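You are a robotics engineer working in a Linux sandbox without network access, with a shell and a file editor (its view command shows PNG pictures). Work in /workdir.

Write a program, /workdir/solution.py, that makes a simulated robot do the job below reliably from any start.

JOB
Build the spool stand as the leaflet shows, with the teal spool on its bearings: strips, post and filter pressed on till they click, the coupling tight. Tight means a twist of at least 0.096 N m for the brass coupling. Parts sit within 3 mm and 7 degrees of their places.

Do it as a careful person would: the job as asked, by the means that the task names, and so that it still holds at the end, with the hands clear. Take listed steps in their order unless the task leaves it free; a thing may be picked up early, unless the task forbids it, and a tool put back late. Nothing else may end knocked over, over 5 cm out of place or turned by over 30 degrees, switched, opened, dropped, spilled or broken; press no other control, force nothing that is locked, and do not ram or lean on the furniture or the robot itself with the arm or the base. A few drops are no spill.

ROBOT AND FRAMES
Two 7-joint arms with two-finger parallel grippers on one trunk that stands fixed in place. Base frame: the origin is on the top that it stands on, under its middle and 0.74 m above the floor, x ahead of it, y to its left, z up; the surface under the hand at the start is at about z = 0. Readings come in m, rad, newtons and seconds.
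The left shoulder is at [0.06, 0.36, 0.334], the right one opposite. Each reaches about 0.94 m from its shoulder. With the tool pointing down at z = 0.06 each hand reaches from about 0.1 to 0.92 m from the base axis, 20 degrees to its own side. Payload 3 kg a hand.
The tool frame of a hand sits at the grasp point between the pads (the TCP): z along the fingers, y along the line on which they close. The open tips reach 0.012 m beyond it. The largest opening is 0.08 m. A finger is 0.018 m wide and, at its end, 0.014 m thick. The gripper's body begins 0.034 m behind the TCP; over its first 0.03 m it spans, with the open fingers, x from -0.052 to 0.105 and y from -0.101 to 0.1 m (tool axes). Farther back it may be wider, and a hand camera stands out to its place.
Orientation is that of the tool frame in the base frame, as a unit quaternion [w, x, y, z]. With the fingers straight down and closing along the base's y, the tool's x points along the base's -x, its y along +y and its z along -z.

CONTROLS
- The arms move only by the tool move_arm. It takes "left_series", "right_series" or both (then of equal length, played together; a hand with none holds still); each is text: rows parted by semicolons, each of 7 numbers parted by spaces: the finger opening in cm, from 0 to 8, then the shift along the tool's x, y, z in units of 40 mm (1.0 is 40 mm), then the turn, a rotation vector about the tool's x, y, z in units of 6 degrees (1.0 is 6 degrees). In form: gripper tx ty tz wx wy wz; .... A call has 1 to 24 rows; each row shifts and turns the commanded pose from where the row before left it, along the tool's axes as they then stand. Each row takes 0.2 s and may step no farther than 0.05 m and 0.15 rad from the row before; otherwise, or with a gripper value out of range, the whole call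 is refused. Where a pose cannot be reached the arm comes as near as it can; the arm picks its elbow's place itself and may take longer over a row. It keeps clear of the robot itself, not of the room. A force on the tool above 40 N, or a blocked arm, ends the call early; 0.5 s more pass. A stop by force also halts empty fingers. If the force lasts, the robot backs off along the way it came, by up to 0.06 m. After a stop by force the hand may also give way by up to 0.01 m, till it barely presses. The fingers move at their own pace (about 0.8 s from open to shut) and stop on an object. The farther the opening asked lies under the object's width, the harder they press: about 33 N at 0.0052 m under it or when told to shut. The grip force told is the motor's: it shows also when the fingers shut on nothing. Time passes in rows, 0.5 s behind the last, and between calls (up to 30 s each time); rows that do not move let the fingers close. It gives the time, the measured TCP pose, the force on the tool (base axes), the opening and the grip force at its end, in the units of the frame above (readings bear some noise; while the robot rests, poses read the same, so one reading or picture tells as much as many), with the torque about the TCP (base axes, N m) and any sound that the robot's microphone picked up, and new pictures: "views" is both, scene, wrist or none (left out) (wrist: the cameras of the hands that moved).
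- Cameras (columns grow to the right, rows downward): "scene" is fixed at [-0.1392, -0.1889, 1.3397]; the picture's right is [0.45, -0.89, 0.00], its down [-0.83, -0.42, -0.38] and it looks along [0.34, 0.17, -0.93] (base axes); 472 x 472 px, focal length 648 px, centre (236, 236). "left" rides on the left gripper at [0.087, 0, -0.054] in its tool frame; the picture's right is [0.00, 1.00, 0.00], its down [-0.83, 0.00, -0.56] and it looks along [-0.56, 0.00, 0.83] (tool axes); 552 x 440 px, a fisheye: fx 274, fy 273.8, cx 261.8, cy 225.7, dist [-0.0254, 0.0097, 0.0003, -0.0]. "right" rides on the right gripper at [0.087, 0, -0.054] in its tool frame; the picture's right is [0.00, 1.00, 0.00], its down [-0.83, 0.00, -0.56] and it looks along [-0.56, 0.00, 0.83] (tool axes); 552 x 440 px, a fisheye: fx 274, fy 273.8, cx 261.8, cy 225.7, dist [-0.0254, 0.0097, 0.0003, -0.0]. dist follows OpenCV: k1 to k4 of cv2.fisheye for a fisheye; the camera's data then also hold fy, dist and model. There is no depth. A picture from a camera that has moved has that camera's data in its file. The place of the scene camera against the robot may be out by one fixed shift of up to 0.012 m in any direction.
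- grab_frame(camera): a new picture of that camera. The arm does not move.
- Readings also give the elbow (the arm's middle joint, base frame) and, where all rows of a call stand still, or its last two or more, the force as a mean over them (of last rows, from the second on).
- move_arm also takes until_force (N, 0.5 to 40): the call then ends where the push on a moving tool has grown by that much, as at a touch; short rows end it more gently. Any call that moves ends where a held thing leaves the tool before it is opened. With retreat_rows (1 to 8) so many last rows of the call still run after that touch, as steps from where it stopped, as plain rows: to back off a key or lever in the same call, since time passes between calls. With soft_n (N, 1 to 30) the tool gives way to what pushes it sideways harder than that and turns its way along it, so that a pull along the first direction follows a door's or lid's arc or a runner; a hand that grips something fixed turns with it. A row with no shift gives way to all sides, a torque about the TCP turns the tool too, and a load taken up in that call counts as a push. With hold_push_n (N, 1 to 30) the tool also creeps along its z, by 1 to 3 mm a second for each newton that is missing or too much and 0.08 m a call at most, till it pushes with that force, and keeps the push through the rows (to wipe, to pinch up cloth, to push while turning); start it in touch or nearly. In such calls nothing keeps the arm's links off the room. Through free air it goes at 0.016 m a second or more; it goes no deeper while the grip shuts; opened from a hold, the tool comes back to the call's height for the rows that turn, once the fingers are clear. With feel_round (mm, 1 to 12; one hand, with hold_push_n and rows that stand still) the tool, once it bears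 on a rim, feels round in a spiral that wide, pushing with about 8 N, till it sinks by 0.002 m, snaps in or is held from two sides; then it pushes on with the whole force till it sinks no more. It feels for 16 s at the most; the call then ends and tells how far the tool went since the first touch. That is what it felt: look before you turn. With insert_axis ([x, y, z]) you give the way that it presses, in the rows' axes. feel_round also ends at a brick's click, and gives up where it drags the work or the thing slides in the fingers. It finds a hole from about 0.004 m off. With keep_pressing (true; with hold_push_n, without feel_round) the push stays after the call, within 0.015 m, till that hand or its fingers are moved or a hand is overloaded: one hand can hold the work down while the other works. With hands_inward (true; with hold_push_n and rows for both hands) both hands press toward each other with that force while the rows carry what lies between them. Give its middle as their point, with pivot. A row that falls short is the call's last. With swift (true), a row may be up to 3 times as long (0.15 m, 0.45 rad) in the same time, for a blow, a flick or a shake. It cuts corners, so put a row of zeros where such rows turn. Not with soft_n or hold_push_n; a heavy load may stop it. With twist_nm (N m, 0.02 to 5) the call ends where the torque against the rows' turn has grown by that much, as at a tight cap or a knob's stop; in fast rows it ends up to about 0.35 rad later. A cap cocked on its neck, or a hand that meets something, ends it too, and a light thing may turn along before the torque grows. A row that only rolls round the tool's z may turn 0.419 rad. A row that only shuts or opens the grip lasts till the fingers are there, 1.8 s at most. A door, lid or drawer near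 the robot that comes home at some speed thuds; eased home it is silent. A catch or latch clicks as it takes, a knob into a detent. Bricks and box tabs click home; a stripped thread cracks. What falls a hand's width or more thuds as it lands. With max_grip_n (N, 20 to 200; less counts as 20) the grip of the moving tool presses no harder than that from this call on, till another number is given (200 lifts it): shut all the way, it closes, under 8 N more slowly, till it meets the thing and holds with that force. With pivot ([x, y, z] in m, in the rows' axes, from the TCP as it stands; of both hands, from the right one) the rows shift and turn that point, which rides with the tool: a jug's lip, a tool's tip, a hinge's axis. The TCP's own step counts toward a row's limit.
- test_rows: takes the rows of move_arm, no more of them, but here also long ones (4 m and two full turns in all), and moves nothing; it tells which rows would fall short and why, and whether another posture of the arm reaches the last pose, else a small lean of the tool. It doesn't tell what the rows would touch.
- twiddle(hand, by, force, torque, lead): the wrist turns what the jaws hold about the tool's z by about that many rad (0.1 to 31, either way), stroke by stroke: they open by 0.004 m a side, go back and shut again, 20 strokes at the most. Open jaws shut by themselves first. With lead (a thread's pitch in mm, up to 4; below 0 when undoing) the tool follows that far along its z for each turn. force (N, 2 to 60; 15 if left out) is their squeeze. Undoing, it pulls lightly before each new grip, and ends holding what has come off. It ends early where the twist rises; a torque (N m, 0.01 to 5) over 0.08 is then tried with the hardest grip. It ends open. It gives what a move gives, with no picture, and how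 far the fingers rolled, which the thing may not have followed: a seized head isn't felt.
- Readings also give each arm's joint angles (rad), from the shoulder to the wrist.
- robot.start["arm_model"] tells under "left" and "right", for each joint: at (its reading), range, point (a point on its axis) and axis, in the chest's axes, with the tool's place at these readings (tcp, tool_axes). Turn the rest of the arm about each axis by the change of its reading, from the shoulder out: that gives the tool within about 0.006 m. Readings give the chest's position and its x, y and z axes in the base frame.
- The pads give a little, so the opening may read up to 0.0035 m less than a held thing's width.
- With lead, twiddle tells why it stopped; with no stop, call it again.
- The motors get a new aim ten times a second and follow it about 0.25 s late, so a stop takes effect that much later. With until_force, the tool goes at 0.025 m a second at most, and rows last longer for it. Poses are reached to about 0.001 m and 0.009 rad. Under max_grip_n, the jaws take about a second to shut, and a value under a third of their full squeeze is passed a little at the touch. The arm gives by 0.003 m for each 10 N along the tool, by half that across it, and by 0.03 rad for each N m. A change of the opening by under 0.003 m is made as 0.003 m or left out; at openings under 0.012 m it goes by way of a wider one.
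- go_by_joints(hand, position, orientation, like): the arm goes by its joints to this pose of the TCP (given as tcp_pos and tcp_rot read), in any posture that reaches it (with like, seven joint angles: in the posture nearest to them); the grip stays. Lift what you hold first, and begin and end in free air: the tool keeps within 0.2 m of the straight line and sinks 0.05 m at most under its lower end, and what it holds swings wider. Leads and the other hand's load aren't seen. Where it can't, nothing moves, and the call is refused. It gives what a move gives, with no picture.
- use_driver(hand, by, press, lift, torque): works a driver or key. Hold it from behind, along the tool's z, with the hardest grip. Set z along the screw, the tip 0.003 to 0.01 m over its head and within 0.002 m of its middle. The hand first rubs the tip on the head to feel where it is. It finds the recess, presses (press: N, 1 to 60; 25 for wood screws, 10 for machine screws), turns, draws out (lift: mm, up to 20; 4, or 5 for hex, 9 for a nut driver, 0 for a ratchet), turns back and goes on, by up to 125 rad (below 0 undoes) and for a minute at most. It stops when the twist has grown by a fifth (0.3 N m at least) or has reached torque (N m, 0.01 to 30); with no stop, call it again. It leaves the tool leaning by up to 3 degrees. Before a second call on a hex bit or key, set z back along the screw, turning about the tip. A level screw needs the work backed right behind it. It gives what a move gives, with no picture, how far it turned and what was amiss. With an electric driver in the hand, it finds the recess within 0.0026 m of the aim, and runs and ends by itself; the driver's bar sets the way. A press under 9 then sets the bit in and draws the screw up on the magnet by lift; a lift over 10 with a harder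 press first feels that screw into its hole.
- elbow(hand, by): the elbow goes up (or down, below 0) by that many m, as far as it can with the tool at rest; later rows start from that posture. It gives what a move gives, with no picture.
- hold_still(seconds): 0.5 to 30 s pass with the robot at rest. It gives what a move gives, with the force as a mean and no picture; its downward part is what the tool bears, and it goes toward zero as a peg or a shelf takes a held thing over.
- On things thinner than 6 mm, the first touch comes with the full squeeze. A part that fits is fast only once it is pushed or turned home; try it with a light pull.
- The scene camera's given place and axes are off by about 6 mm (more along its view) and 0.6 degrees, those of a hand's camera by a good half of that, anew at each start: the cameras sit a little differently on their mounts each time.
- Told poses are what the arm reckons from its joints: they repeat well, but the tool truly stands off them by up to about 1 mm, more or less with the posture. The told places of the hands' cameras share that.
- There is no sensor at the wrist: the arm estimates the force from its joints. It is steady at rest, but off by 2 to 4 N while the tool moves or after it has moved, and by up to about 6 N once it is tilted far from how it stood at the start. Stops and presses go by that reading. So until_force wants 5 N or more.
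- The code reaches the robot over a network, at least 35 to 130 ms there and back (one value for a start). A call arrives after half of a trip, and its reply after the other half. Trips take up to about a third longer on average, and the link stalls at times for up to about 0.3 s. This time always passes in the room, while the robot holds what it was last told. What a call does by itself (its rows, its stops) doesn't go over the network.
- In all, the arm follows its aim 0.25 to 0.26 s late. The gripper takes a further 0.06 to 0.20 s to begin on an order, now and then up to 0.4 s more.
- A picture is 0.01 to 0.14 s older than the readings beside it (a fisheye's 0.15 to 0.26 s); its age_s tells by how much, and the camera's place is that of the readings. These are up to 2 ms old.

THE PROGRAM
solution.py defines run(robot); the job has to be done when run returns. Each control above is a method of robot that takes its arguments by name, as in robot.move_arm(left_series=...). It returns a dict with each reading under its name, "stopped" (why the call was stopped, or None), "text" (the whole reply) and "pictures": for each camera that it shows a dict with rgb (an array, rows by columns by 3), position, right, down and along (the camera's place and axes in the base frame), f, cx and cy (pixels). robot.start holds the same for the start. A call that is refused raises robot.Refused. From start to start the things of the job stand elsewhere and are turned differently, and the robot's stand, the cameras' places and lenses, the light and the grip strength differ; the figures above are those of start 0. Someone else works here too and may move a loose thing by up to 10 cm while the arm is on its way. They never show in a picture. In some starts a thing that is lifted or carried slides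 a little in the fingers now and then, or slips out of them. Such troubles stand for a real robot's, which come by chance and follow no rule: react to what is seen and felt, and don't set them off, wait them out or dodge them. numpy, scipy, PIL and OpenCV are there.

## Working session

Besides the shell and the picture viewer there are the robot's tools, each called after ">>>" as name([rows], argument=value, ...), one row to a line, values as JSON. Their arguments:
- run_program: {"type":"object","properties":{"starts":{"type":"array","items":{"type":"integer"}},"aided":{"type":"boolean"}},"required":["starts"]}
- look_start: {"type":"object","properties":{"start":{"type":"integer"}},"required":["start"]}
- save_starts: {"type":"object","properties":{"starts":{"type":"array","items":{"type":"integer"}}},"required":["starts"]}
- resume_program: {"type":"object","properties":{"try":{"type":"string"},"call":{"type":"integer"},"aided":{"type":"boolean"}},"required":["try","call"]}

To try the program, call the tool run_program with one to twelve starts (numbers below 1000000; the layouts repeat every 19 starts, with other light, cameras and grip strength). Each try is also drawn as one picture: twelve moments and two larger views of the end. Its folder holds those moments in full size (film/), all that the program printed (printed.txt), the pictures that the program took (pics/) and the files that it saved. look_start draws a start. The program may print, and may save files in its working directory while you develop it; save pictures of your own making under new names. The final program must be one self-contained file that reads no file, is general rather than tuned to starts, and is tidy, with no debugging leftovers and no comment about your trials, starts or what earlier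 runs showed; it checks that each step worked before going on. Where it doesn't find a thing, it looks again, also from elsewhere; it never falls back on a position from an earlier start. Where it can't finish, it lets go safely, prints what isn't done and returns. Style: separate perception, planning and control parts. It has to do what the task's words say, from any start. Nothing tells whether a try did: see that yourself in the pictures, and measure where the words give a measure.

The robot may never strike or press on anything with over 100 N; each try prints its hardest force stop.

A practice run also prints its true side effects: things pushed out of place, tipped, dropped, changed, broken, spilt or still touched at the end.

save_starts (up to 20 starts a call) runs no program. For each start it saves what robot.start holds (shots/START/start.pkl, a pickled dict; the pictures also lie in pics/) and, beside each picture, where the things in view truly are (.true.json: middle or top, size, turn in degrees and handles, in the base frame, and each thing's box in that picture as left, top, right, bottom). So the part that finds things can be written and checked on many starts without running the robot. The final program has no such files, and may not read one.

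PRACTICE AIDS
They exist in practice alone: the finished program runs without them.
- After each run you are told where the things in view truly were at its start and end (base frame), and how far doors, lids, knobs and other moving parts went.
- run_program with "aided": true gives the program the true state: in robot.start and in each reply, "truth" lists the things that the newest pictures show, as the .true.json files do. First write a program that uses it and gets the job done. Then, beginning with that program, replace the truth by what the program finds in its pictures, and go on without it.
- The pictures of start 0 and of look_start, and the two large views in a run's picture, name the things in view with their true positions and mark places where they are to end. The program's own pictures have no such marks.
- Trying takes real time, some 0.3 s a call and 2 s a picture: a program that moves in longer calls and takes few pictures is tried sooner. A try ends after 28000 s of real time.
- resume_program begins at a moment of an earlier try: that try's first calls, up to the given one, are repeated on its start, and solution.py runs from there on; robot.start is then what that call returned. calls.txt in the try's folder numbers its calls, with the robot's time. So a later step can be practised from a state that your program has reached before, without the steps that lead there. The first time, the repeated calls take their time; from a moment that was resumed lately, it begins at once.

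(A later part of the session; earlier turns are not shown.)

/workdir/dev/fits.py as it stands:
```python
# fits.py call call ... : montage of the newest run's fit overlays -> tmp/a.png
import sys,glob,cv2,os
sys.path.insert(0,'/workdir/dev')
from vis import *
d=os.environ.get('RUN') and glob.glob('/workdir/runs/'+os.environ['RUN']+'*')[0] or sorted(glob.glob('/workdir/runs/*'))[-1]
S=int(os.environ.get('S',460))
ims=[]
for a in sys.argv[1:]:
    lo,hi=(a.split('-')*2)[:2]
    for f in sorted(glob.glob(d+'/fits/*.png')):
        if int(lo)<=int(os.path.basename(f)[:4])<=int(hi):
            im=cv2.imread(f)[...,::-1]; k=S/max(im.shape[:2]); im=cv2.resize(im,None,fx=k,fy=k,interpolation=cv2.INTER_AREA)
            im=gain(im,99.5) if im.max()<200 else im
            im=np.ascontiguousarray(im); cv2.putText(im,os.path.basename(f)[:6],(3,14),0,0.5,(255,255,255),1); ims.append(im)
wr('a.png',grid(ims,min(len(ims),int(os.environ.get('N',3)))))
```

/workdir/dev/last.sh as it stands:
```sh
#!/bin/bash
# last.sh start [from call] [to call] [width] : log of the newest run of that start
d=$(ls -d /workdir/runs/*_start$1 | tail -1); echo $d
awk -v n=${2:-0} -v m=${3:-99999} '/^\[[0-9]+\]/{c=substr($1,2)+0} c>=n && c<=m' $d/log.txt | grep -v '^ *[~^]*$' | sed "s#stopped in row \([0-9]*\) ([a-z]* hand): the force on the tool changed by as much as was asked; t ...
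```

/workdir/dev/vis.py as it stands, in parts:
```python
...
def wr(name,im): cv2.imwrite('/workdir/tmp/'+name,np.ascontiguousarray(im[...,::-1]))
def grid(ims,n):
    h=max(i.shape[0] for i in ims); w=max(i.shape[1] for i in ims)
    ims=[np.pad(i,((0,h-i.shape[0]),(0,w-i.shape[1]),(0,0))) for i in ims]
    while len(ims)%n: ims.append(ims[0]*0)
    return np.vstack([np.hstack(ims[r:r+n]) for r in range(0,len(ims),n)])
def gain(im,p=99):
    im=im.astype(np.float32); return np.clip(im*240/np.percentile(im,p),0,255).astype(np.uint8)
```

View /workdir/tmp/a.png

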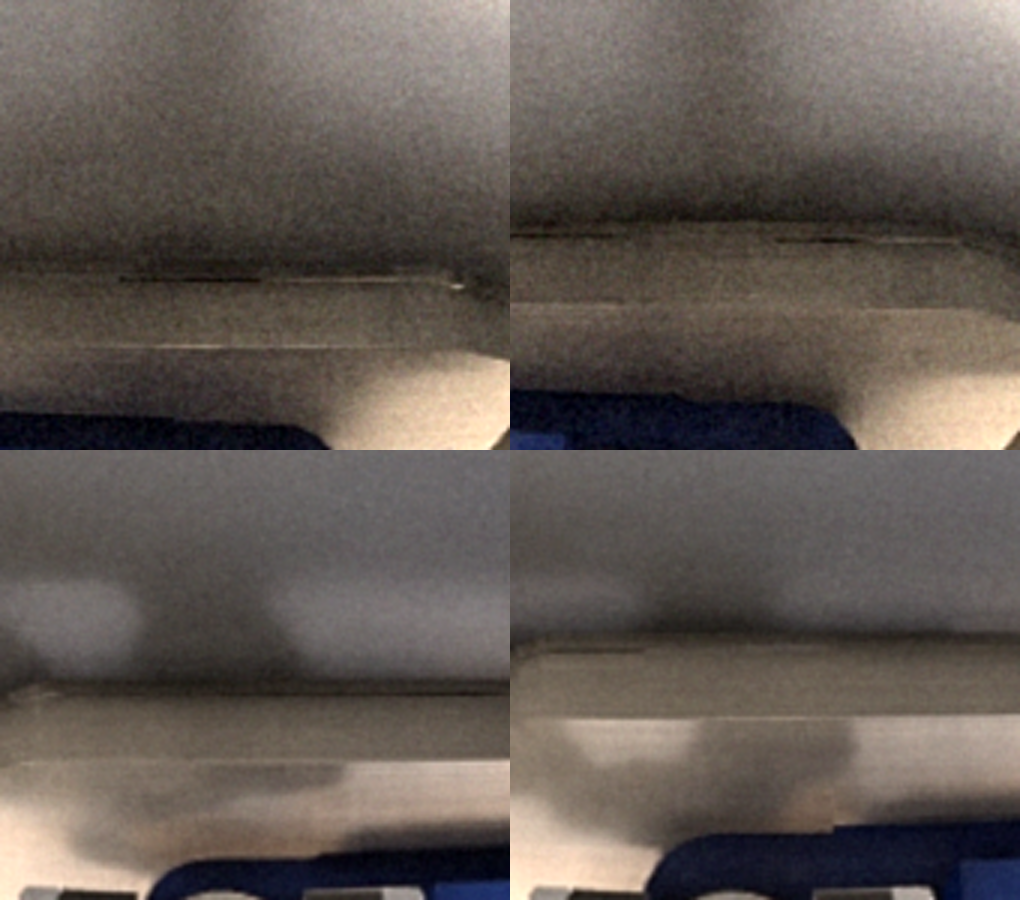

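```bash
cd /workdir; cat > dev/crop.py <<'E'
# crop.py y0 y1 x0 x1 zoom run:call_side ...
import cv2,numpy as np,sys,pickle,glob,os
sys.path.insert(0,'/workdir/dev')
from vis import *
y0,y1,x0,x1,z=map(float,sys.argv[1:6]); ims=[]
for a in sys.argv[6:]:
    r,n=a.split(':')
    f=[g for k in (0,-1,1) for g in glob.glob(f'/workdir/runs/{r}*/fits/{int(n[:-1])+k:04d}*.pkl')]
    s=[s for s in pickle.load(open(f[0],'rb'))['S'] if s['side'][0]==n[-1]][0]
    im=s['pic']['rgb'][int(y0):int(y1),int(x0):int(x1)]
    ims.append(cv2.resize(gain(im,99.5),None,fx=z,fy=z,interpolation=cv2.INTER_CUBIC))
wr('a.png',grid(ims,int(os.environ.get('N',2))))
E
python3 dev/crop.py 280 380 200 330 3.5 063_start3:465l 063_start3:468l 063_start4:277r 063_start4:281r; cat dev/src/20_fit.py | sed -n 95,270p
```

```text
            self.keyed[colour] = self.image @ np.array(KEYS[colour], np.float32)
        return self.keyed[colour]

    def masks(self, colour):
        """The pixels of that colour, by one or more thresholds."""
        if colour == "white":
            return [(self.brightness > level) & (self.saturation < 0.3) for level in (1.15, 1.35, 1.6)]
        hue, width, saturation = HUES[colour]
        return [(np.abs((self.hue - hue + 180) % 360 - 180) < width) & (self.saturation > saturation)]

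    @property
    def chain(self):
        return [self.tools[self.side], self.lens]

    @property
    def camera(self):
        return self.tools[self.side].pose @ self.lens.pose

    def project(self, points):
        local = apply(inverse(self.camera), points)
        radius = np.hypot(local[..., 0], local[..., 1]) + 1e-12
        angle = np.arctan2(radius, local[..., 2])
        bent = angle * np.polyval(self.distortion, np.minimum(angle, 1.5) ** 2)
        return self.centre + self.focal * local[..., :2] * (bent / radius)[..., None]

    def on_level(self, pixels, height):
        """Where the rays through the pixels meet the level plane at that height."""
        flat = (pixels - self.centre) / self.focal
        bent = angle = np.linalg.norm(flat, axis=-1, keepdims=True)
        for _ in range(3):
            angle = bent / np.polyval(self.distortion, angle ** 2)
        rays = np.concatenate([unit(flat) * np.sin(angle), np.cos(angle)], -1) @ self.camera[:3, :3].T
        eye = self.camera[:3, 3]
        return eye + rays * (height - eye[2]) / np.minimum(rays[..., 2:], -1e-3)

    def shows(self, points):
        """Which points lie in the picture and are not hidden by a hand."""
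        pixels = self.project(points)
        inside = ((pixels > 4) & (pixels < self.size - 5)).all(1) & (np.linalg.norm(pixels - self.centre, axis=1) < 268)
        for side, tool in self.tools.items():
            boxes = finger_shadows(self.openings[side]) + (GRIPPER.grown(1.5 * MM) if side == self.side else PALM + WRIST)
            inside[inside] = ~boxes.moved(tool.pose).hide(self.camera[:3, 3], points[inside])
        return inside

    def sample(self, image, pixels):
        pixels = pixels.astype(np.float32)
        return cv2.remap(image, pixels[..., 0], pixels[..., 1], cv2.INTER_CUBIC, borderMode=cv2.BORDER_REPLICATE)


class Edges:
    """The edge points of one body that should show in one view, and where the picture has them."""

    def __init__(self, view, body, scene, reach):
        """scene: all bodies that may hide it or stand behind it; reach: how far to search, in pixels."""
        self.view, self.body = view, body
        shape, pose, eye = body.shape, body.pose(view.tools), view.camera[:3, 3]
        index, outward = shape.edges_seen_from(apply(inverse(pose), eye))
        points, outward = apply(pose, shape.points[index]), outward @ pose[:3, :3].T
        pixel = np.linalg.norm(points - eye, axis=1, keepdims=True) / view.focal[0]
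        beside = points + outward * pixel * 2.5
        keep = view.shows(points - outward * pixel * 1.5)
        keep[keep] = view.shows(beside[keep])
        for other in scene if keep.any() else ():
            kept = index[keep]
            local = inverse(other.pose(view.tools))
            own_eye = apply(local, eye)
            behind = other.shape.hits(own_eye, apply(local, beside[keep]))
            alike = np.array(other.shape.piece_colours) == shape.colours[kept, None]
            if other is body:
                alike |= ~shape.is_mark[kept, None] & (np.array(shape.piece_colours) >= 0)
                spoilt = other.shape.hits(own_eye, shape.points[kept]).min(1) < 0.995
            else:
                spoilt = np.minimum(behind + 0.08, other.shape.hits(own_eye, apply(local, (2 * points - beside)[keep]))).min(1) < 1
                alike |= np.isin(shape.colours[kept, None], BRIGHTNESS_KEYS)
            keep[keep] = ~(spoilt | (alike & np.isfinite(behind)).any(1))
        self.index, points, outward = index[keep], points[keep], outward[keep]
        if not keep.any():
            return
        pixels = view.project(points)
        along = unit(view.project(points + 1e-4 * shape.tangents[self.index] @ pose[:3, :3].T) - pixels)
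        normals = along[:, ::-1] * (1, -1)
        self.normals = normals * np.sign((normals * (view.project(points + 1e-4 * outward) - pixels)).sum(1))[:, None]
        offsets, self.contrast = self.search(pixels, along, reach)
        self.found = pixels + self.normals * offsets[:, None]

    def search(self, pixels, along, reach):
        """Along each normal, the place where the colour's key falls most steeply, and by how much it falls."""
        steps = np.arange(-reach - 3, reach + 3.01, 0.5)
        profiles = np.zeros((len(pixels), len(steps)))
        colours = self.body.shape.colours[self.index]
        for colour in np.unique(colours):
            rows = colours == colour
            lines = pixels[rows, None] + self.normals[rows, None] * steps[:, None]
            image = self.view.key(COLOURS[colour])
            profiles[rows] = np.mean([self.view.sample(image, lines + s * along[rows, None]) for s in (-1, 0, 1)], 0)
        slopes = -ndimage.gaussian_filter1d(profiles, 1.6, axis=1, order=1, mode="nearest") * 6
        peaks = (slopes >= np.roll(slopes, 1, 1)) & (slopes > np.roll(slopes, -1, 1)) & (np.abs(steps) <= reach + 0.5)
        best = np.argmax(peaks * slopes * np.exp(-0.7 * (steps / reach) ** 2), 1).clip(1, len(steps) - 2)
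        rows = np.arange(len(best))
        before, at, after = (slopes[rows, best + k] for k in (-1, 0, 1))
        offsets = steps[best] + 0.25 * np.clip((after - before) / (2 * at - before - after + 1e-9), -1, 1)
        return offsets, at * peaks[rows, best]

    def points(self):
        return apply(self.body.pose(self.view.tools), self.body.shape.points[self.index])

    def errors(self):
        return ((self.found - self.view.project(self.points())) * self.normals).sum(1)

    def agreeing(self):
        return (np.abs(self.errors()) < 1.0) & (self.contrast > MIN_CONTRAST)

    def slopes(self):
        """For each guess on which the points' places in the picture hang, how they follow it along their normals."""
        points = self.points()
        moved = self.view.project(points[:, None] + 1e-5 * np.eye(3)) - self.view.project(points)[:, None]
        gradient = (moved * self.normals[:, None]).sum(2) / 1e-5
        for chain, sign in ((self.body.chain(self.view.tools), 1), (self.view.chain, -1)):
            for guess, pose in zip(chain, chained(chain)):
                axes = pose[:3, :3] @ guess.pose[:3, :3].T
                yield guess, sign * np.hstack([gradient @ axes, np.cross(points - apply(pose, guess.pivot), gradient) @ axes])


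def fit(views, bodies, others=(), reaches=(9, 5, 2.5, 2)):
    """Adjusts the bodies, the hands and the lenses till the edges match; gives the edges of the last round."""
    scene = list(bodies) + [body for body in others if body not in bodies]
    for reach in reaches:
        edges = [Edges(view, body, scene, reach) for view in views for body in bodies]
        edges = [e for e in edges if len(e.index)]
        guesses = list({id(g): g for e in edges for g in e.body.chain(e.view.tools) + e.view.chain}.values())
        columns = {id(guess): slice(6 * k, 6 * k + 6) for k, guess in enumerate(guesses)}
        for scale in np.array([0.5, 0.3, 0.2]) * reach if edges else ():
            spread = np.concatenate([guess.spread for guess in guesses])
            normal, pull = np.eye(len(spread)), -np.concatenate([guess.offset() for guess in guesses]) / spread
            for e in edges:
                errors, jacobian = e.errors(), np.zeros((len(e.index), len(spread)))
                for guess, slopes in e.slopes():
                    jacobian[:, columns[id(guess)]] += slopes * guess.spread
                weights = np.clip(e.contrast / (3 * MIN_CONTRAST) - 0.25, 0, 1) / (1 + (errors / scale) ** 2) ** 2
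                weights = weights / max(0.8, 0.4 * reach) ** 2
                normal += jacobian.T @ (jacobian * weights[:, None])
                pull += jacobian.T @ (weights * errors)
            change = np.linalg.solve(normal, pull) * spread
            for guess in guesses:
                guess.change(change[columns[id(guess)]])
    return edges


def agreement(edges, body, least=12):
    """The share of the edge points of the body and its riders that the pictures bear out."""
    marks = np.concatenate([e.agreeing() for e in edges if e.body.belongs_to(body)] + [np.zeros(0)])
    return marks.sum() / max(len(marks), least)


def in_sight(edges, body, least=16):
    return sum(len(e.index) for e in edges if e.body.belongs_to(body)) >= least


def track(views, bodies, others, spreads):
    """Like fit; but a body of the spreads that is not borne out is sought farther off, within its spread."""
    edges = fit(views, bodies, others)
    for body, spread in spreads.items():
        before, place, group = agreement(edges, body), body.place, [one for one in bodies if one.belongs_to(body)]
        if before < 0.7:
            body.place = Guess(place.prior, spread)
            fit([view.steadied() for view in views], group, others, (36, 24, 16, 10, 6, 3))
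            if agreement(fit([view.steadied(0.7, 0.1) for view in views], group, others, (3, 2)), body) < before + 0.05:
                body.place = place
            edges = fit(views, bodies, others)
    return edges
```

View /workdir/tmp/a.png

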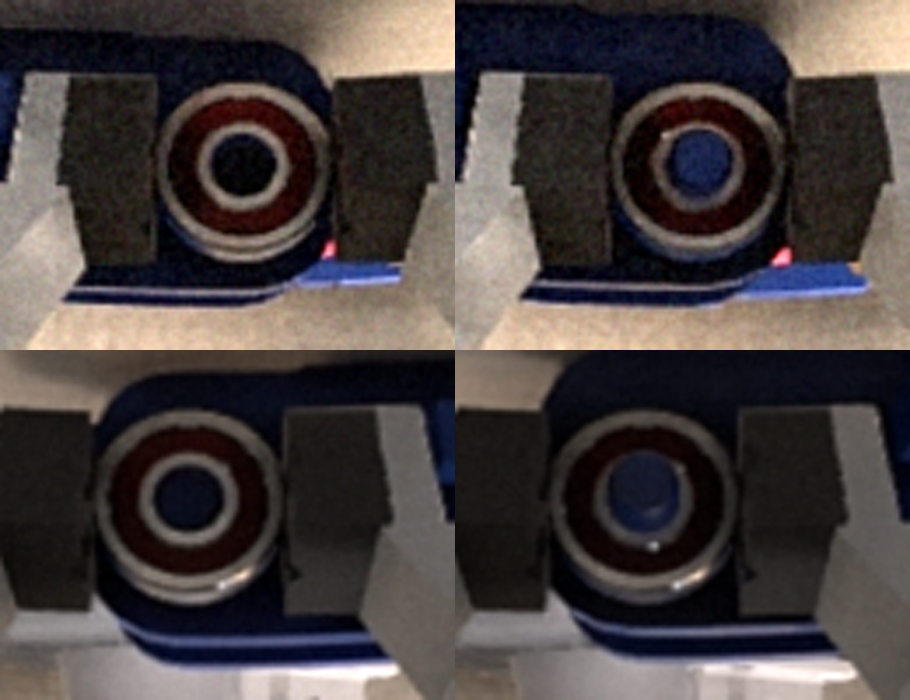

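```bash
cd /workdir; sed -n 1,94p dev/src/20_fit.py; grep -n "KEYS\|HUES\|MIN_CONTRAST" -A3 dev/src/00_head.py dev/src/15_shapes.py | head -40; cat dev/load.py
```

```text
# ======================================================================================
# Perception: fitting shapes to pictures
# ======================================================================================

MIN_CONTRAST = 0.06     # the least step of a key that counts as an edge, in units of the table's brightness
BRIGHTNESS_KEYS = [COLOURS.index("white"), COLOURS.index("black")]
# For each colour: its hue, how far the hue may differ, and the least saturation.
HUES = {"blue": (-134, 16, 0.33), "yellow": (46, 10, 0.42), "pink": (-9, 12, 0.35), "brass": (41, 13, 0.33),
        "red": (4, 16, 0.14), "teal": (175, 16, 0.3), "orange": (30, 10, 0.3)}


class Guess:
    """A pose that a fit may shift, and turn about its pivot; the spread (mm and degrees, in its carrier's axes) tells how readily."""

    def __init__(self, pose, spread, pivot=(0, 0, 0)):
        self.pose, self.prior, self.pivot = pose, pose, pivot
        self.spread = np.maximum(np.repeat(spread, 6 // len(spread)) * np.repeat([MM, DEG], 3), 1e-7)

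    def offset(self):
        return np.r_[apply(self.pose - self.prior, self.pivot), rotvec(self.pose[:3, :3] @ self.prior[:3, :3].T)]

    def change(self, step):
        pivot = apply(self.pose, self.pivot)
        self.pose = shift(*pivot + step[:3]) @ turn(*step[3:]) @ shift(*-pivot) @ self.pose


def chained(chain):
    """The poses in the base frame of guesses that each ride on the one before."""
    return list(itertools.accumulate((guess.pose for guess in chain), np.matmul))


class Body:
    """A thing with its place: on the table (no carrier), on another body, or in the hand of that side."""

    def __init__(self, shape, pose, spread=(0, 0), carrier=None):
        self.shape, self.carrier, self.place = shape, carrier, Guess(pose, spread)

    def chain(self, tools):
        if isinstance(self.carrier, Body):
            return self.carrier.chain(tools) + [self.place]
        return ([tools[self.carrier]] if self.carrier else []) + [self.place]

    def belongs_to(self, other):
        """Whether this is the other body or rides on it."""
        return self is other or isinstance(self.carrier, Body) and self.carrier.belongs_to(other)

    def pose(self, tools=None):
        return chained(self.chain(tools))[-1]

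    def middle(self, tools=None):
        return apply(self.pose(tools), self.shape.middle)

    def doubt(self, *spread):
        """Frees the place for the next fit."""
        self.place = Guess(self.place.pose, spread)
        return self


class View:
    """A picture of a hand's camera, with the places of both hands at that moment."""

    def __init__(self, picture, side, lens, tools, openings):
        self.side, self.lens, self.tools, self.openings = side, lens, tools, openings
        self.centre = np.array([picture["cx"], picture["cy"]])
        self.focal = np.array([picture["f"], picture["fy"]])
        self.distortion = np.r_[picture["dist"][::-1], 1]
        self.image = self.balanced(picture["rgb"])
        self.size = np.array(self.image.shape[1::-1])
        self.keyed = {}
        red, green, blue = cv2.GaussianBlur(self.image, (0, 0), 0.8).transpose(2, 0, 1)
        top, least = np.max([red, green, blue], 0), np.min([red, green, blue], 0)
        self.hue = np.degrees(np.arctan2(np.sqrt(3) * (green - blue), 2 * red - green - blue))
        self.saturation, self.brightness = (top - least) / (top + 0.15), (red + green + blue) / 3

    @staticmethod
    def balanced(rgb):
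        """The picture scaled so that its commonest grey, the table's, is one in each colour."""
        image = np.asarray(rgb, np.float32)
        sample = cv2.blur(image, (5, 5))[20:340:6, 70:-70:6].reshape(-1, 3) + 1
        tint = sample / sample.mean(1, keepdims=True)
        grey = np.ones(3)
        for width in (0.3, 0.15, 0.08):
            grey = np.median(tint[np.argsort(np.abs(tint - grey).max(1))[:int(len(tint) * (0.3 + width))]], 0)
        return image / (grey * np.median(sample.mean(1))).astype(np.float32)

    def steadied(self, *spread):
        """A copy whose fits leave this view alone; the spread tells how far its own camera may give."""
        twin = copy.copy(self)
        twin.tools = {side: Guess(tool.pose, (0, 0)) for side, tool in self.tools.items()}
        twin.lens = Guess(self.lens.pose, spread or (0, 0))
        return twin

    def key(self, colour):
        if colour not in self.keyed:
dev/src/15_shapes.py:2:KEYS = {"blue": (-0.6, -0.4, 1), "yellow": (0.5, 0.5, -1), "pink": (1, -0.8, -0.2), "brass": (0.8, 0.2, -1),
dev/src/15_shapes.py-3-        "red": (1, -0.6, -0.4), "teal": (-1, 0.6, 0.4), "white": (0.4, 0.35, 0.25), "black": (-0.4, -0.35, -0.25)}
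dev/src/15_shapes.py:4:COLOURS = list(KEYS)
dev/src/15_shapes.py-5-
dev/src/15_shapes.py-6-
dev/src/15_shapes.py-7-def ring(radius, x=0.0, y=0.0, corners=28):
import glob,pickle,json,time,sys
sys.path.insert(0,'/workdir/dev')
for _f in sorted(glob.glob('/workdir/dev/src/*.py')): exec(compile(open(_f).read(),_f,'exec'))
np.set_printoptions(precision=3,suppress=True,linewidth=170)
from vis import wr,grid,gain
def start(i): return pickle.load(open(f'/workdir/shots/{i}/start.pkl','rb'))
def truth(i):
    out=[]
    for c in ('scene','left','right'):
        for t in json.load(open(f'/workdir/shots/{i}/pics/000_{c}.true.json'))['things']:
            if not any(o['name']==t['name'] and o['centre']==t['centre'] for o in out): out.append(t)
    return out
exec(open('/workdir/dev/dbg.py').read())
def offline(path):
    d=pickle.load(open(path,'rb'))
    class R: start=d['readings']
    crew=Crew(R()); restore_state(crew,d)
    for s,(aim,grip) in d['arms'].items(): crew.arms[s].aim,crew.arms[s].grip=aim,grip
    return crew
```

```bash
cd /workdir; dev/last.sh 3 590 627 230 | grep -v CHECKP | cut -c1-230; dev/last.sh 4 1008 1044 230 | grep -v "CHECKP\|fit " | cut -c1-200
```

```text
/workdir/runs/063_start3
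[591] fit ba 0.83 n184 [0. -0.1 0.1 -0. 0. 0.] fr 0.68 n249 [-0. 0. -0.1 0.1 2.6 0.] fr 0.88 n192 [-0.2 -0.1 0.1 -0.1 -2. 0.1] be 0.00 n0 be 0.00 n0 be 0.00 n0 be 0.00 n0 st 0.99 n117 [-0.1 -0. -0.1 -0.2 0. 0.2] l[0.8 0.2 0.5]
[591] err base[-0.4 -0.1 -0.3] frame[-0.8 0.3 -0.1] frame[-0. -0.1 -0.] bearing[-0.8 -3.1 0.6] bearing[-0.6 -2.2 0.5] bearing[0.9 2.5 0.8] bearing[-0.3 0.3 0.6] strip[-0.4 0.2 0.2]
[592] t=675.3 move r [401.7 43.7 68.3] F [0.3 0.3 2.2] w8.3 g43 
[593] t=676.3 go_b l [266.3 30.7 89.6] F [-2.2 -0.8 1.5] w40.5 g0 
[594] t=677.0 move l [280.4 28.8 75.2] F [-2.9 0.6 0.3] w40.5 g0 
[597] fit ba 0.83 n167 [0.4 -0.1 0.3 -0. 0. 0.1] fr 0.64 n204 [0. 0. -0.1 -0. 2.4 -0.1] fr 0.92 n202 [-0. -0. 0.1 -0.1 -2.3 0.] be 0.00 n0 be 0.00 n0 be 0.00 n0 be 0.00 n0 st 0.97 n123 [0.2 -0.2 0.2 0.7 0.3 -0.2] l[1.2 -0.2 0.5]
[597] err base[0. -0.2 -0.1] frame[-0.4 0.2 0.1] frame[0.3 -0.1 0.2] bearing[-0.4 -3.2 0.8] bearing[-0.2 -2.2 0.9] bearing[1.3 2.4 0.9] bearing[0.1 0.2 0.8] strip[0.4 -0.5 -0.3]
[598] t=679.4 move r [401.7 39.3 69.3] F [1.3 1. 1.9] w8.3 g43 
[599] t=680.1 move r [401.5 38.3 69.2] F [1.5 1.3 2.] w8.3 g43 
[600] t=680.9 move r [402.5 37.6 69.3] F [1.3 1.6 1.6] w8.3 g42 
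[601] t=681.8 move r [402. 36.5 69.8] F [0.7 1.9 1.] w8.3 g42 
[602] t=682.5 move r [401.9 35.4 69.5] F [0.7 2.3 1.3] w8.3 g43 
[603] t=683.2 move l [289.2 33.1 64.] F [-3.3 -0.8 0.6] w40.5 g0 
[604] t=685.4 move l [310.3 31.7 41.5] F [-2.6 -0.2 0.9] w40.5 g0 {'until_force': 8} 
[605] t=691.1 move l [309.9 31.7 41.6] F [-2.3 1.1 0.4] w27.0 g16 {'max_grip_n': 20} 
[606] t=692.3 move r [401. 35.5 69.6] F [0.3 1.4 1.] w13.2 g0 {'max_grip_n': 200} 
[607] t=694.0 move r [401.9 35.5 81.2] F [0.8 1.7 -1.2] w13.2 g0 
[610] fit ba 0.79 n167 [0.7 0.4 -0.3 0. 0. 0.2] fr 0.69 n97 [0.1 0. 0. -0. 0.5 0.4] fr 0.83 n157 [-0.1 0.2 0. -0.1 -2.2 0.] be 0.00 n0 be 0.00 n0 be 0.00 n0 be 0.00 n0 l[1.1 0.2 0.]
[610] err base[-0.1 -0.3 -0.4] frame[-0.4 -0.1 0.2] frame[0.5 -0.5 -0.2] bearing[-0.2 -0.6 -0.1] bearing[-0.4 -2.1 -0.] bearing[0.2 3.5 0.6] bearing[0.4 2.4 0.4]
[611] t=696.4 move r [399.7 22.6 79.4] F [1.9 1.4 1.7] w13.2 g0 
[612] t=699.0 move r [399.7 22.2 67.1] F [1.2 0.4 2.7] w13.2 g0 {'until_force': 6} STOP8
[613] t=699.9 move r [399.4 22.6 74.6] F [3. 1.1 1.4] w13.2 g0 
[614] t=701.3 move r [399.4 22.6 74.6] F [3.1 0.9 1.4] w41.3 g0 {'max_grip_n': 200} 
[615] t=702.0 move r [400.5 24.7 75.1] F [2.2 1.1 2.] w41.3 g0 
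[616] t=704.0 move r [400. 24.5 49.9] F [0.7 1.2 1.3] w41.3 g0 {'until_force': 8} 
[617] t=709.7 move r [399.8 23.9 49.9] F [0.9 -1.3 1.2] w26.5 g43 {'max_grip_n': 200} heard: snap
[618] t=710.7 move l [310. 32.2 41.4] F [-2.8 2.6 -1.] w26.7 g42 {'max_grip_n': 200} 
[619] t=711.8 move l [309.8 31.2 41.3] F [-3. 0.5 -0.6] w35.7 g0 {'max_grip_n': 200} 
[620] t=713.0 move r [399.8 24.4 49.8] F [0.8 1.2 1.] w36.5 g0 {'max_grip_n': 200} 
[621] t=714.3 move l [299.6 32.9 52.1] F [-4.6 -0.5 0.1] w35.7 g0 
[622] t=715.3 move l [280.2 33.4 75.] F [-1.5 0.2 -1.1] w35.7 g0 
[623] t=716.6 move r [399.5 24.3 66.] F [0.5 -0.9 0.3] w36.5 g0 
[624] t=717.6 move r [400.3 24.4 98.1] F [1.4 -0.5 0.7] w36.5 g0 
[627] fit ba 0.85 n232 [-0.1 0.8 -0. -0. 0.1 1.6] fr 0.83 n215 [0.1 0. -0. -0.1 2.7 0.] fr 0.76 n248 [-0. 0. 0. -0.1 -2.2 -0.] be 0.00 n0 be 0.00 n0 be 0.00 n0 be 0.00 n0 l[0.7 0.2 0.2]
[627] err base[-0.2 -0.5 -0.4] frame[-1. 0.2 -0.2] frame[-0.7 -0. -0.2] bearing[-0.9 -0.9 0.5] bearing[-0.9 -1.4 0.5] bearing[0.2 3.2 0.5] bearing[-0.9 2.6 0.5]
[627] fit st 0.69 n157 [-0. -1.2 0.2 -0.3 -0.2 -0.3]
[627] fit st 0.73 n196 [-0. -1.6 -0.1 -1.8 0.1 -0.1]
[627] fit st 0.71 n208 [-0. -2.3 -0.4 -5. 0.3 -0.]
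[627] fit st 0.35 n212 [0.2 -1.6 -0.6 -2.7 -0.1 -0.1]
[627] TROUBLE the strip does not sit right @ verify:2410<press_near_end:2527<fit_strip:2481<do_step:2589
[627] >> back_off
[627] Traceback (most recent call last):
 File "solution.py", line 2779, in run
 try: _run(robot)
 File "solution.py", line 2635, in run
 persist(crew, do_next_step)
 File "solution.py", line 2616, in persist
 recovery(crew)
 File "solution.py", line 2606, in recover
 back_off(crew)
 File "solution.py", line 2742, in g
 if name == 'back_off' and TROUBLES[0] >= MAX_TROUBLES: raise SystemError('early stop')
SystemError: early stop
[627] END 6 440s
/workdir/runs/063_start4
[1008] err base[-0.5 0.3 -0.3] frame[-0.2 0.1 -0.1] frame[0.2 0.1 0.] bearing[-0.2 0.8 0.5] bearing[-1.2 1.1 0.7] bearing[1. -0.6 0.7] bearing[1.2 0. 0.7] post[-0.1 -0. -0.3] filter[0.5 -0.5 6.1]
[1009] t=1379.6 move l [396.3 49.9 131.] F [0.3 1. 1.4] w21.0 g38 
[1010] t=1380.4 move l [396.9 51. 128.7] F [0. 1.3 1.3] w21.0 g38 
[1011] t=1381.2 move l [396. 51.1 126.8] F [0.8 1.2 1.6] w21.0 g38 
[1012] t=1382.0 move l [396.9 50.3 124.8] F [0.5 -0.2 0.9] w21.0 g38 
[1013] t=1382.7 move l [397.2 49.9 124.6] F [-0.2 0.9 5.3] w21.0 g38 
[1014] t=1383.9 move l [397.4 49.9 124.6] F [-0.2 0.4 0.2] w21.0 g38 {'until_force': 6} STOP3
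[1015] t=1384.7 move l [395.6 50.3 132.6] F [2.3 0.2 -0.7] w21.0 g38 
[1018] err base[-0.6 -0.2 0.] frame[-0.3 -0.4 0.2] frame[0.1 -0.4 0.3] bearing[-0.2 0.3 0.8] bearing[-1.2 0.6 1.] bearing[0.9 -1. 1.] bearing[1.1 -0.4 1.] post[-0.1 -0.5 -0.1] filter[-0.2 -0.3 6.1]
[1019] t=1387.1 move l [396.9 50.8 131.] F [0.4 0.4 0.1] w21.0 g38 
[1020] t=1387.9 move l [396.2 49.7 128.7] F [0.7 1.6 0.5] w21.0 g38 
[1021] t=1388.6 move l [397.1 50. 126.8] F [1.6 0.4 1.] w21.0 g38 
[1022] t=1389.4 move l [396.7 49.9 124.8] F [-0.1 1. 0.1] w21.0 g38 
[1023] t=1390.2 move l [396.8 49.8 124.5] F [-0.2 2.2 3.3] w21.0 g38 
[1024] t=1391.3 move l [396.9 49.6 124.5] F [0.6 1.2 1.3] w21.0 g38 {'until_force': 6} STOP3
[1025] t=1392.1 move l [396.5 50.6 133.] F [-1.1 0.8 0.6] w21.0 g38 
[1028] err base[-0.3 0.1 -0.2] frame[-0.1 0. -0.] frame[0.4 -0. 0.1] bearing[0.1 0.6 0.6] bearing[-1.1 1.1 0.7] bearing[1.2 -0.6 0.8] bearing[1.4 -0.1 0.8] post[0.2 -0.2 -0.3] filter[0.7 0. 6.1]
[1029] t=1394.5 move l [396.6 50.6 130.8] F [-1.4 0.1 0.4] w21.0 g38 
[1030] t=1395.3 move l [396.5 50.8 128.7] F [-0.1 0.7 1.1] w21.0 g38 
[1031] t=1396.1 move l [396.5 50.6 126.8] F [1. 1.1 1.4] w21.0 g38 
[1032] t=1397.0 move l [397.2 50.9 124.4] F [0.6 0. 1.4] w21.0 g38 
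[1033] t=1397.7 move l [397.4 50.4 124.4] F [1.6 2.2 5.8] w21.0 g38 
[1034] t=1398.9 move l [397.4 50.3 124.6] F [-0.5 1.2 0.6] w21.0 g38 {'until_force': 6} STOP3
[1035] t=1399.7 move l [396.3 49.9 132.9] F [-0.4 0.5 1.] w21.0 g38 
[1038] err base[-0.1 -0.4 -0.2] frame[-0. -0.6 0.] frame[-0.5 -0.4 0.1] bearing[0.2 -0.2 0.6] bearing[-1.2 0.6 0.8] bearing[1.2 -1.8 0.8] bearing[0.7 -0.6 0.8] post[-0.4 -1.1 -0.2] filter[0.5 -0.7 5.9
[1039] t=1402.0 move l [397.7 49.4 130.7] F [1.4 0.1 1.4] w21.0 g38 
[1040] t=1402.8 move l [397.5 49.6 128.3] F [1.6 2. 0.9] w21.0 g38 
[1041] t=1403.6 move l [396.9 49.3 127.1] F [0.2 1.2 0.8] w21.0 g38 
[1042] t=1404.4 move l [396.8 49.3 125.] F [0. 0.8 1.4] w21.0 g38 
[1043] t=1405.2 move l [397.7 49.2 124.6] F [-0.5 1.5 4.6] w21.0 g38 
[1044] t=1406.4 move l [397.8 49.1 124.6] F [1.1 1.2 2.3] w21.0 g38 {'until_force': 6} STOP3
[1044] TROUBLE the filter does not go into its place @ set_on:2372<fit_by_pressing:2532<do_step:2589
[1044] >> back_off
[1044] Traceback (most recent call last):
 File "solution.py", line 2779, in run
 try: _run(robot)
 File "solution.py", line 2635, in run
 persist(crew, do_next_step)
 File "solution.py", line 2616, in persist
 recovery(crew)
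 File "solution.py", line 2606, in recover
 back_off(crew)
 File "solution.py", line 2742, in g
 if name == 'back_off' and TROUBLES[0] >= MAX_TROUBLES: raise SystemError('early stop')
SystemError: early stop
[1044] END 10 941s
```

```bash
cd /workdir; grep -n "filter" runs/063_start4/log.txt | sed 's/  */ /g' | sed 's/err base.*filter/err .. filter/' | cut -c1-150 | head -20; grep -E "fit fi" runs/063_start4/log.txt | head; ls runs/063_start4/fits | tail -42 | grep png | tr '\n' ' '; cat dev/src/25_find.py
```

```text
35:[45] enter filter [ 205.15 111.67 10.95] r[ 67.64 -71.77 -71.77]
974:[954] >> do_step ('filter',)
976:[954] >> pick_up filter right tilt-20 c0.2
988:[966] err filter[-6.4 1.1 -0.2]
991:[969] err filter[-6.6 1. -0.2]
997:[975] err filter[-6.6 0.5 0.5]
998:[975] >> hand_over filter tilt0.0 [ 0. 0. 24.]
1007:[985] err filter[1.6 4.2 3.9]
1010:[989] err filter[1.6 3.7 3.6]
1017:[997] err filter[1.8 3.4 2.9]
1019:[997] >> bring ('filter',) left tilt0.0 c0.0
1028:[1004] err .. filter[1.2 0.1 5.4]
1031:[1008] err .. filter[ 0.5 -0.5 6.1]
1040:[1018] err .. filter[-0.2 -0.3 6.1]
1049:[1028] err .. filter[0.7 0. 6.1]
1058:[1038] err .. filter[ 0.5 -0.7 5.9]
1065:[1044] TROUBLE the filter does not go into its place @ set_on:2372<fit_by_pressing:2532<do_step:2589
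[966]    fit fi 1.00 n52 [-1.1  0.1 -0.   0.  -0.  -0.2]
[969]    fit fi 0.94 n52 [-0.2 -0.1  0.  -0.   0.  -0. ]
[975]    fit fi 1.00 n21 [ 0.1 -0.1 -0.3  0.  -0.6  0. ]
[985]    fit fi 1.00 n65 [ 0.9  0.  -0.7 -0.   0.6  0. ] r[-0.9  0.4 -0.5]
[989]    fit fi 0.99 n73 [ 0.3 -0.1 -0.3 -0.1  0.3 -0.2] r[-0.7  0.2 -0.7]
[997]    fit fi 0.82 n77 [-0.7  0.2  0.1  0.1  0.   0.1] r[-0.6 -0.3 -0.9]
[1004]    fit fi 0.67 n64 [ -1.4   0.1   0.1   0.4 -10.3   0.2]
[1004]    fit fi 0.75 n63 [ -1.2   0.   -0.1   0.5 -11.3   0.2]
0891_left.png 0891_right.png 0895_left.png 0895_right.png 0902_left.png 0902_right.png 0954_left.png 0954_right.png 0966_right.png 0969_right.png 0975_right.png 0985_left.png 0985_right.png 0989_left.png 0989_right.png 0997_left.png 0997_right.png 1004_left.png 1004_right.png 1008_left.png 1008_right.png 1018_left.png 1018_right.png 1028_left.png 1028_right.png 1038_left.png 1038_right.png # ======================================================================================
# Perception: finding things
# ======================================================================================

LYING = (6, 6, 0.5, 0.1, 0.1, 8)                # the spread of a thing on the table
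RESTING = (0.7, 0.7, 0.4, 0.05, 0.05, 0.4)      # of one that has just been seen from nearly the same place
NUDGED = (15, 15, 0.5, 0.1, 0.1, 10)            # and of one that has been pushed


def blobs(view, kind, rest):
    """Patches of the kind's colour and size: for each, its points on the level of the part's upper half."""
    corners = apply(rest, kind.shape.corners)
    size = np.ptp(corners, axis=0)
    height = corners[:, 2].min() + 0.7 * size[2]
    for mask in view.masks(kind.colour):
        count, labels, stats, _ = cv2.connectedComponentsWithStats(cv2.morphologyEx(mask.astype(np.uint8), cv2.MORPH_CLOSE, np.ones((3, 3))))
        for label in np.nonzero(stats[1:, cv2.CC_STAT_AREA] >= 20)[0] + 1:
            x, y, width, depth, area = stats[label]
            pixels = np.argwhere(labels[y:y + depth, x:x + width] == label)[::1 + area // 600, ::-1] + (x, y)
            points = view.on_level(pixels, height)
            if np.linalg.norm(points.mean(0)[:2] - view.camera[:2, 3]) > 1.3 * (view.camera[2, 3] - height):
                continue
            _, sides, _ = cv2.minAreaRect(points[:, :2].astype(np.float32))
            slack = 0.6 * size[2] + 6 * MM
            if all(0.55 * wanted < seen < 1.15 * wanted + slack for seen, wanted in zip(sorted(sides), sorted(size[:2]))):
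                yield points


def covered(view, body, points):
    """The share of the points that lie, as the camera sees them, on the body."""
    local = inverse(body.pose(view.tools))
    return np.isfinite(body.shape.hits(apply(local, view.camera[:3, 3]), apply(local, points)).min(1)).mean()


def poses_on_blob(kind, rest, points):
    """First guesses of how a part lies whose patch has these points."""
    centre, sides, angle = cv2.minAreaRect(points[:, :2].astype(np.float32))
    yaw = angle * DEG + (sides[1] > sides[0]) * np.pi / 2
    size = np.ptp(apply(rest, kind.shape.corners), axis=0)
    turns = 1 if kind.name == "bearing" else 2 if size[0] > 1.8 * size[1] and kind.name != "spool" else 8
    return [shift(*centre) @ turn(z=yaw + k * 2 * np.pi / turns) @ rest for k in range(turns)]


def find(kind, views, others=(), rests=None):
    """The parts of this kind that lie in view, as (score, body), the likeliest first."""
    steady = [view.steadied() for view in views]
    found = []
    for rest in rests or kind.rests[:1]:
        patches = [(view, points) for view in steady for points in blobs(view, kind, rest)]
        tried = []
        for view, points in sorted(patches, key=lambda p: np.linalg.norm(p[1].mean(0) - p[0].camera[:3, 3])):
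            if sum(np.linalg.norm(points.mean(0) - middle) < 0.6 * kind.shape.radius for middle in tried) >= 2:
                continue
            tried.append(points.mean(0))
            span = kind.shape.radius / np.linalg.norm(points.mean(0) - view.camera[:3, 3]) * view.focal[0]
            trials = []
            for pose in poses_on_blob(kind, rest, points):
                body = Body(kind.shape, pose, (10, 10, 0.5, 0.1, 0.1, 20))
                edges = fit([view], [body], others, np.clip(span * np.array([0.3, 0.2, 0.1, 0.03]), 2, 16))
                trials.append((agreement(edges, body) + covered(view, body, points), body))
            score, body = max(trials, key=lambda trial: trial[0])
            if score > 1.3:
                edges = fit([view.steadied(3, 0.4) for view in views], [body], others, (4, 2.5, 2))
                found.append((agreement(edges, body) + covered(view, body, points) / 2 - 0.5, body))
    best = []
    for score, body in sorted(found, key=lambda item: -item[0]):
        if all(np.linalg.norm(body.middle() - other.middle()) > 0.02 + 0.15 * kind.shape.radius for _, other in best):
            best.append((score, body.doubt(*LYING)))
    return best


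def label_side(views, spool):
    """Whether the spool's label is on the face towards which its axis points (1) or on the other (-1)."""
    best, side = 0, 1
    for view, face in itertools.product(views, (1, -1)):
        points = apply(spool.pose(), layers(ring(36), 28 * face, ring(44), 28 * face, ring(52), 28 * face) * MM)
        facing = face * unit(view.camera[:3, 3] - spool.middle()) @ spool.pose()[:3, 2] * view.shows(points).mean() ** 4
        if facing > best:
            bright = view.sample(view.brightness, view.project(points)[None]) > 0.6
            best, side = facing, face if bright.mean() > 0.06 else -face
    return side


def find_table_edges(views):
    """The y of the table's left edge and the x of its far edge, from the orange band; None where it is not seen."""
    points = []
    for view in views:
        mask = view.masks("orange")[0].astype(np.uint8)
        thin = mask & ~cv2.dilate(cv2.morphologyEx(mask, cv2.MORPH_OPEN, np.ones((9, 9))), np.ones((5, 5)))
        points.append(view.on_level(np.argwhere(thin)[:, ::-1], 0)[:, :2])
    points = np.vstack(points)
    edges = []
    for axis, least in ((1, 0.42), (0, 0.6)):
        kept = points[(points[:, axis] > least) & (np.abs(points) < 1.3).all(1)]
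        places = np.arange(least, 1.3, 0.004)
        lengths = [len(np.unique((kept[np.abs(kept[:, axis] - place) < 0.008, 1 - axis] / 0.01).round())) for place in places]
        near = kept[np.abs(kept[:, axis] - places[np.argmax(lengths)]) < 0.012, axis]
        edges.append(np.median(near) if max(lengths) >= 12 else None)
    return edges


def find_leaflet(views, far_edge, beside):
    """The leaning leaflet that stands before the far edge, within 0.25 m of that y; as (score, body)."""
    attitude = turn(z=-np.pi / 2) @ turn(x=LEAFLET_SLOPE)
    places = np.array([(x, y, 0) for x in far_edge - np.arange(0.17, 0.28, 0.006) for y in beside + np.arange(-0.25, 0.25, 0.008)])
    low = LEAFLET.points[:, 1] < 0.15
    points = apply(attitude, LEAFLET.points[low]) + places[:, None]
    outward = 0.008 * LEAFLET.others[low] @ attitude[:3, :3].T
    scores = np.zeros(len(places))
    for view in views:
        inner, outer = (view.sample(view.key("white") + 2 * view.key("brass"), view.project(points + s * outward)) for s in (-1, 1))
        scores += (np.clip(inner - outer, -0.2, 0.4) * view.shows(points.reshape(-1, 3)).reshape(inner.shape)).sum(1)
    body = Body(LEAFLET, shift(*places[np.argmax(scores)]) @ attitude, (10, 10, 0.5, 0.1, 0.1, 4))
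    return agreement(fit([view.steadied(2, 0.3) for view in views], [body], (), (10, 6, 4, 2)), body), body
```

```bash
cd /workdir; RUN=063_start4 S=400 N=3 python3 dev/fits.py 966-969 985 1008; cp tmp/a.png tmp/b.png; N=3 python3 dev/crop.py 180 400 160 380 1.8 063_start4:966r 063_start4:969r 063_start4:985l; python3 -c "
import cv2,numpy as np
a=cv2.imread('tmp/a.png');b=cv2.imread('tmp/b.png');w=max(a.shape[1],b.shape[1])
p=lambda x:np.pad(x,((0,0),(0,w-x.shape[1]),(0,0)))
cv2.imwrite('tmp/a.png',np.vstack([p(b),p(a)]))"
```

```text
(no output)
```

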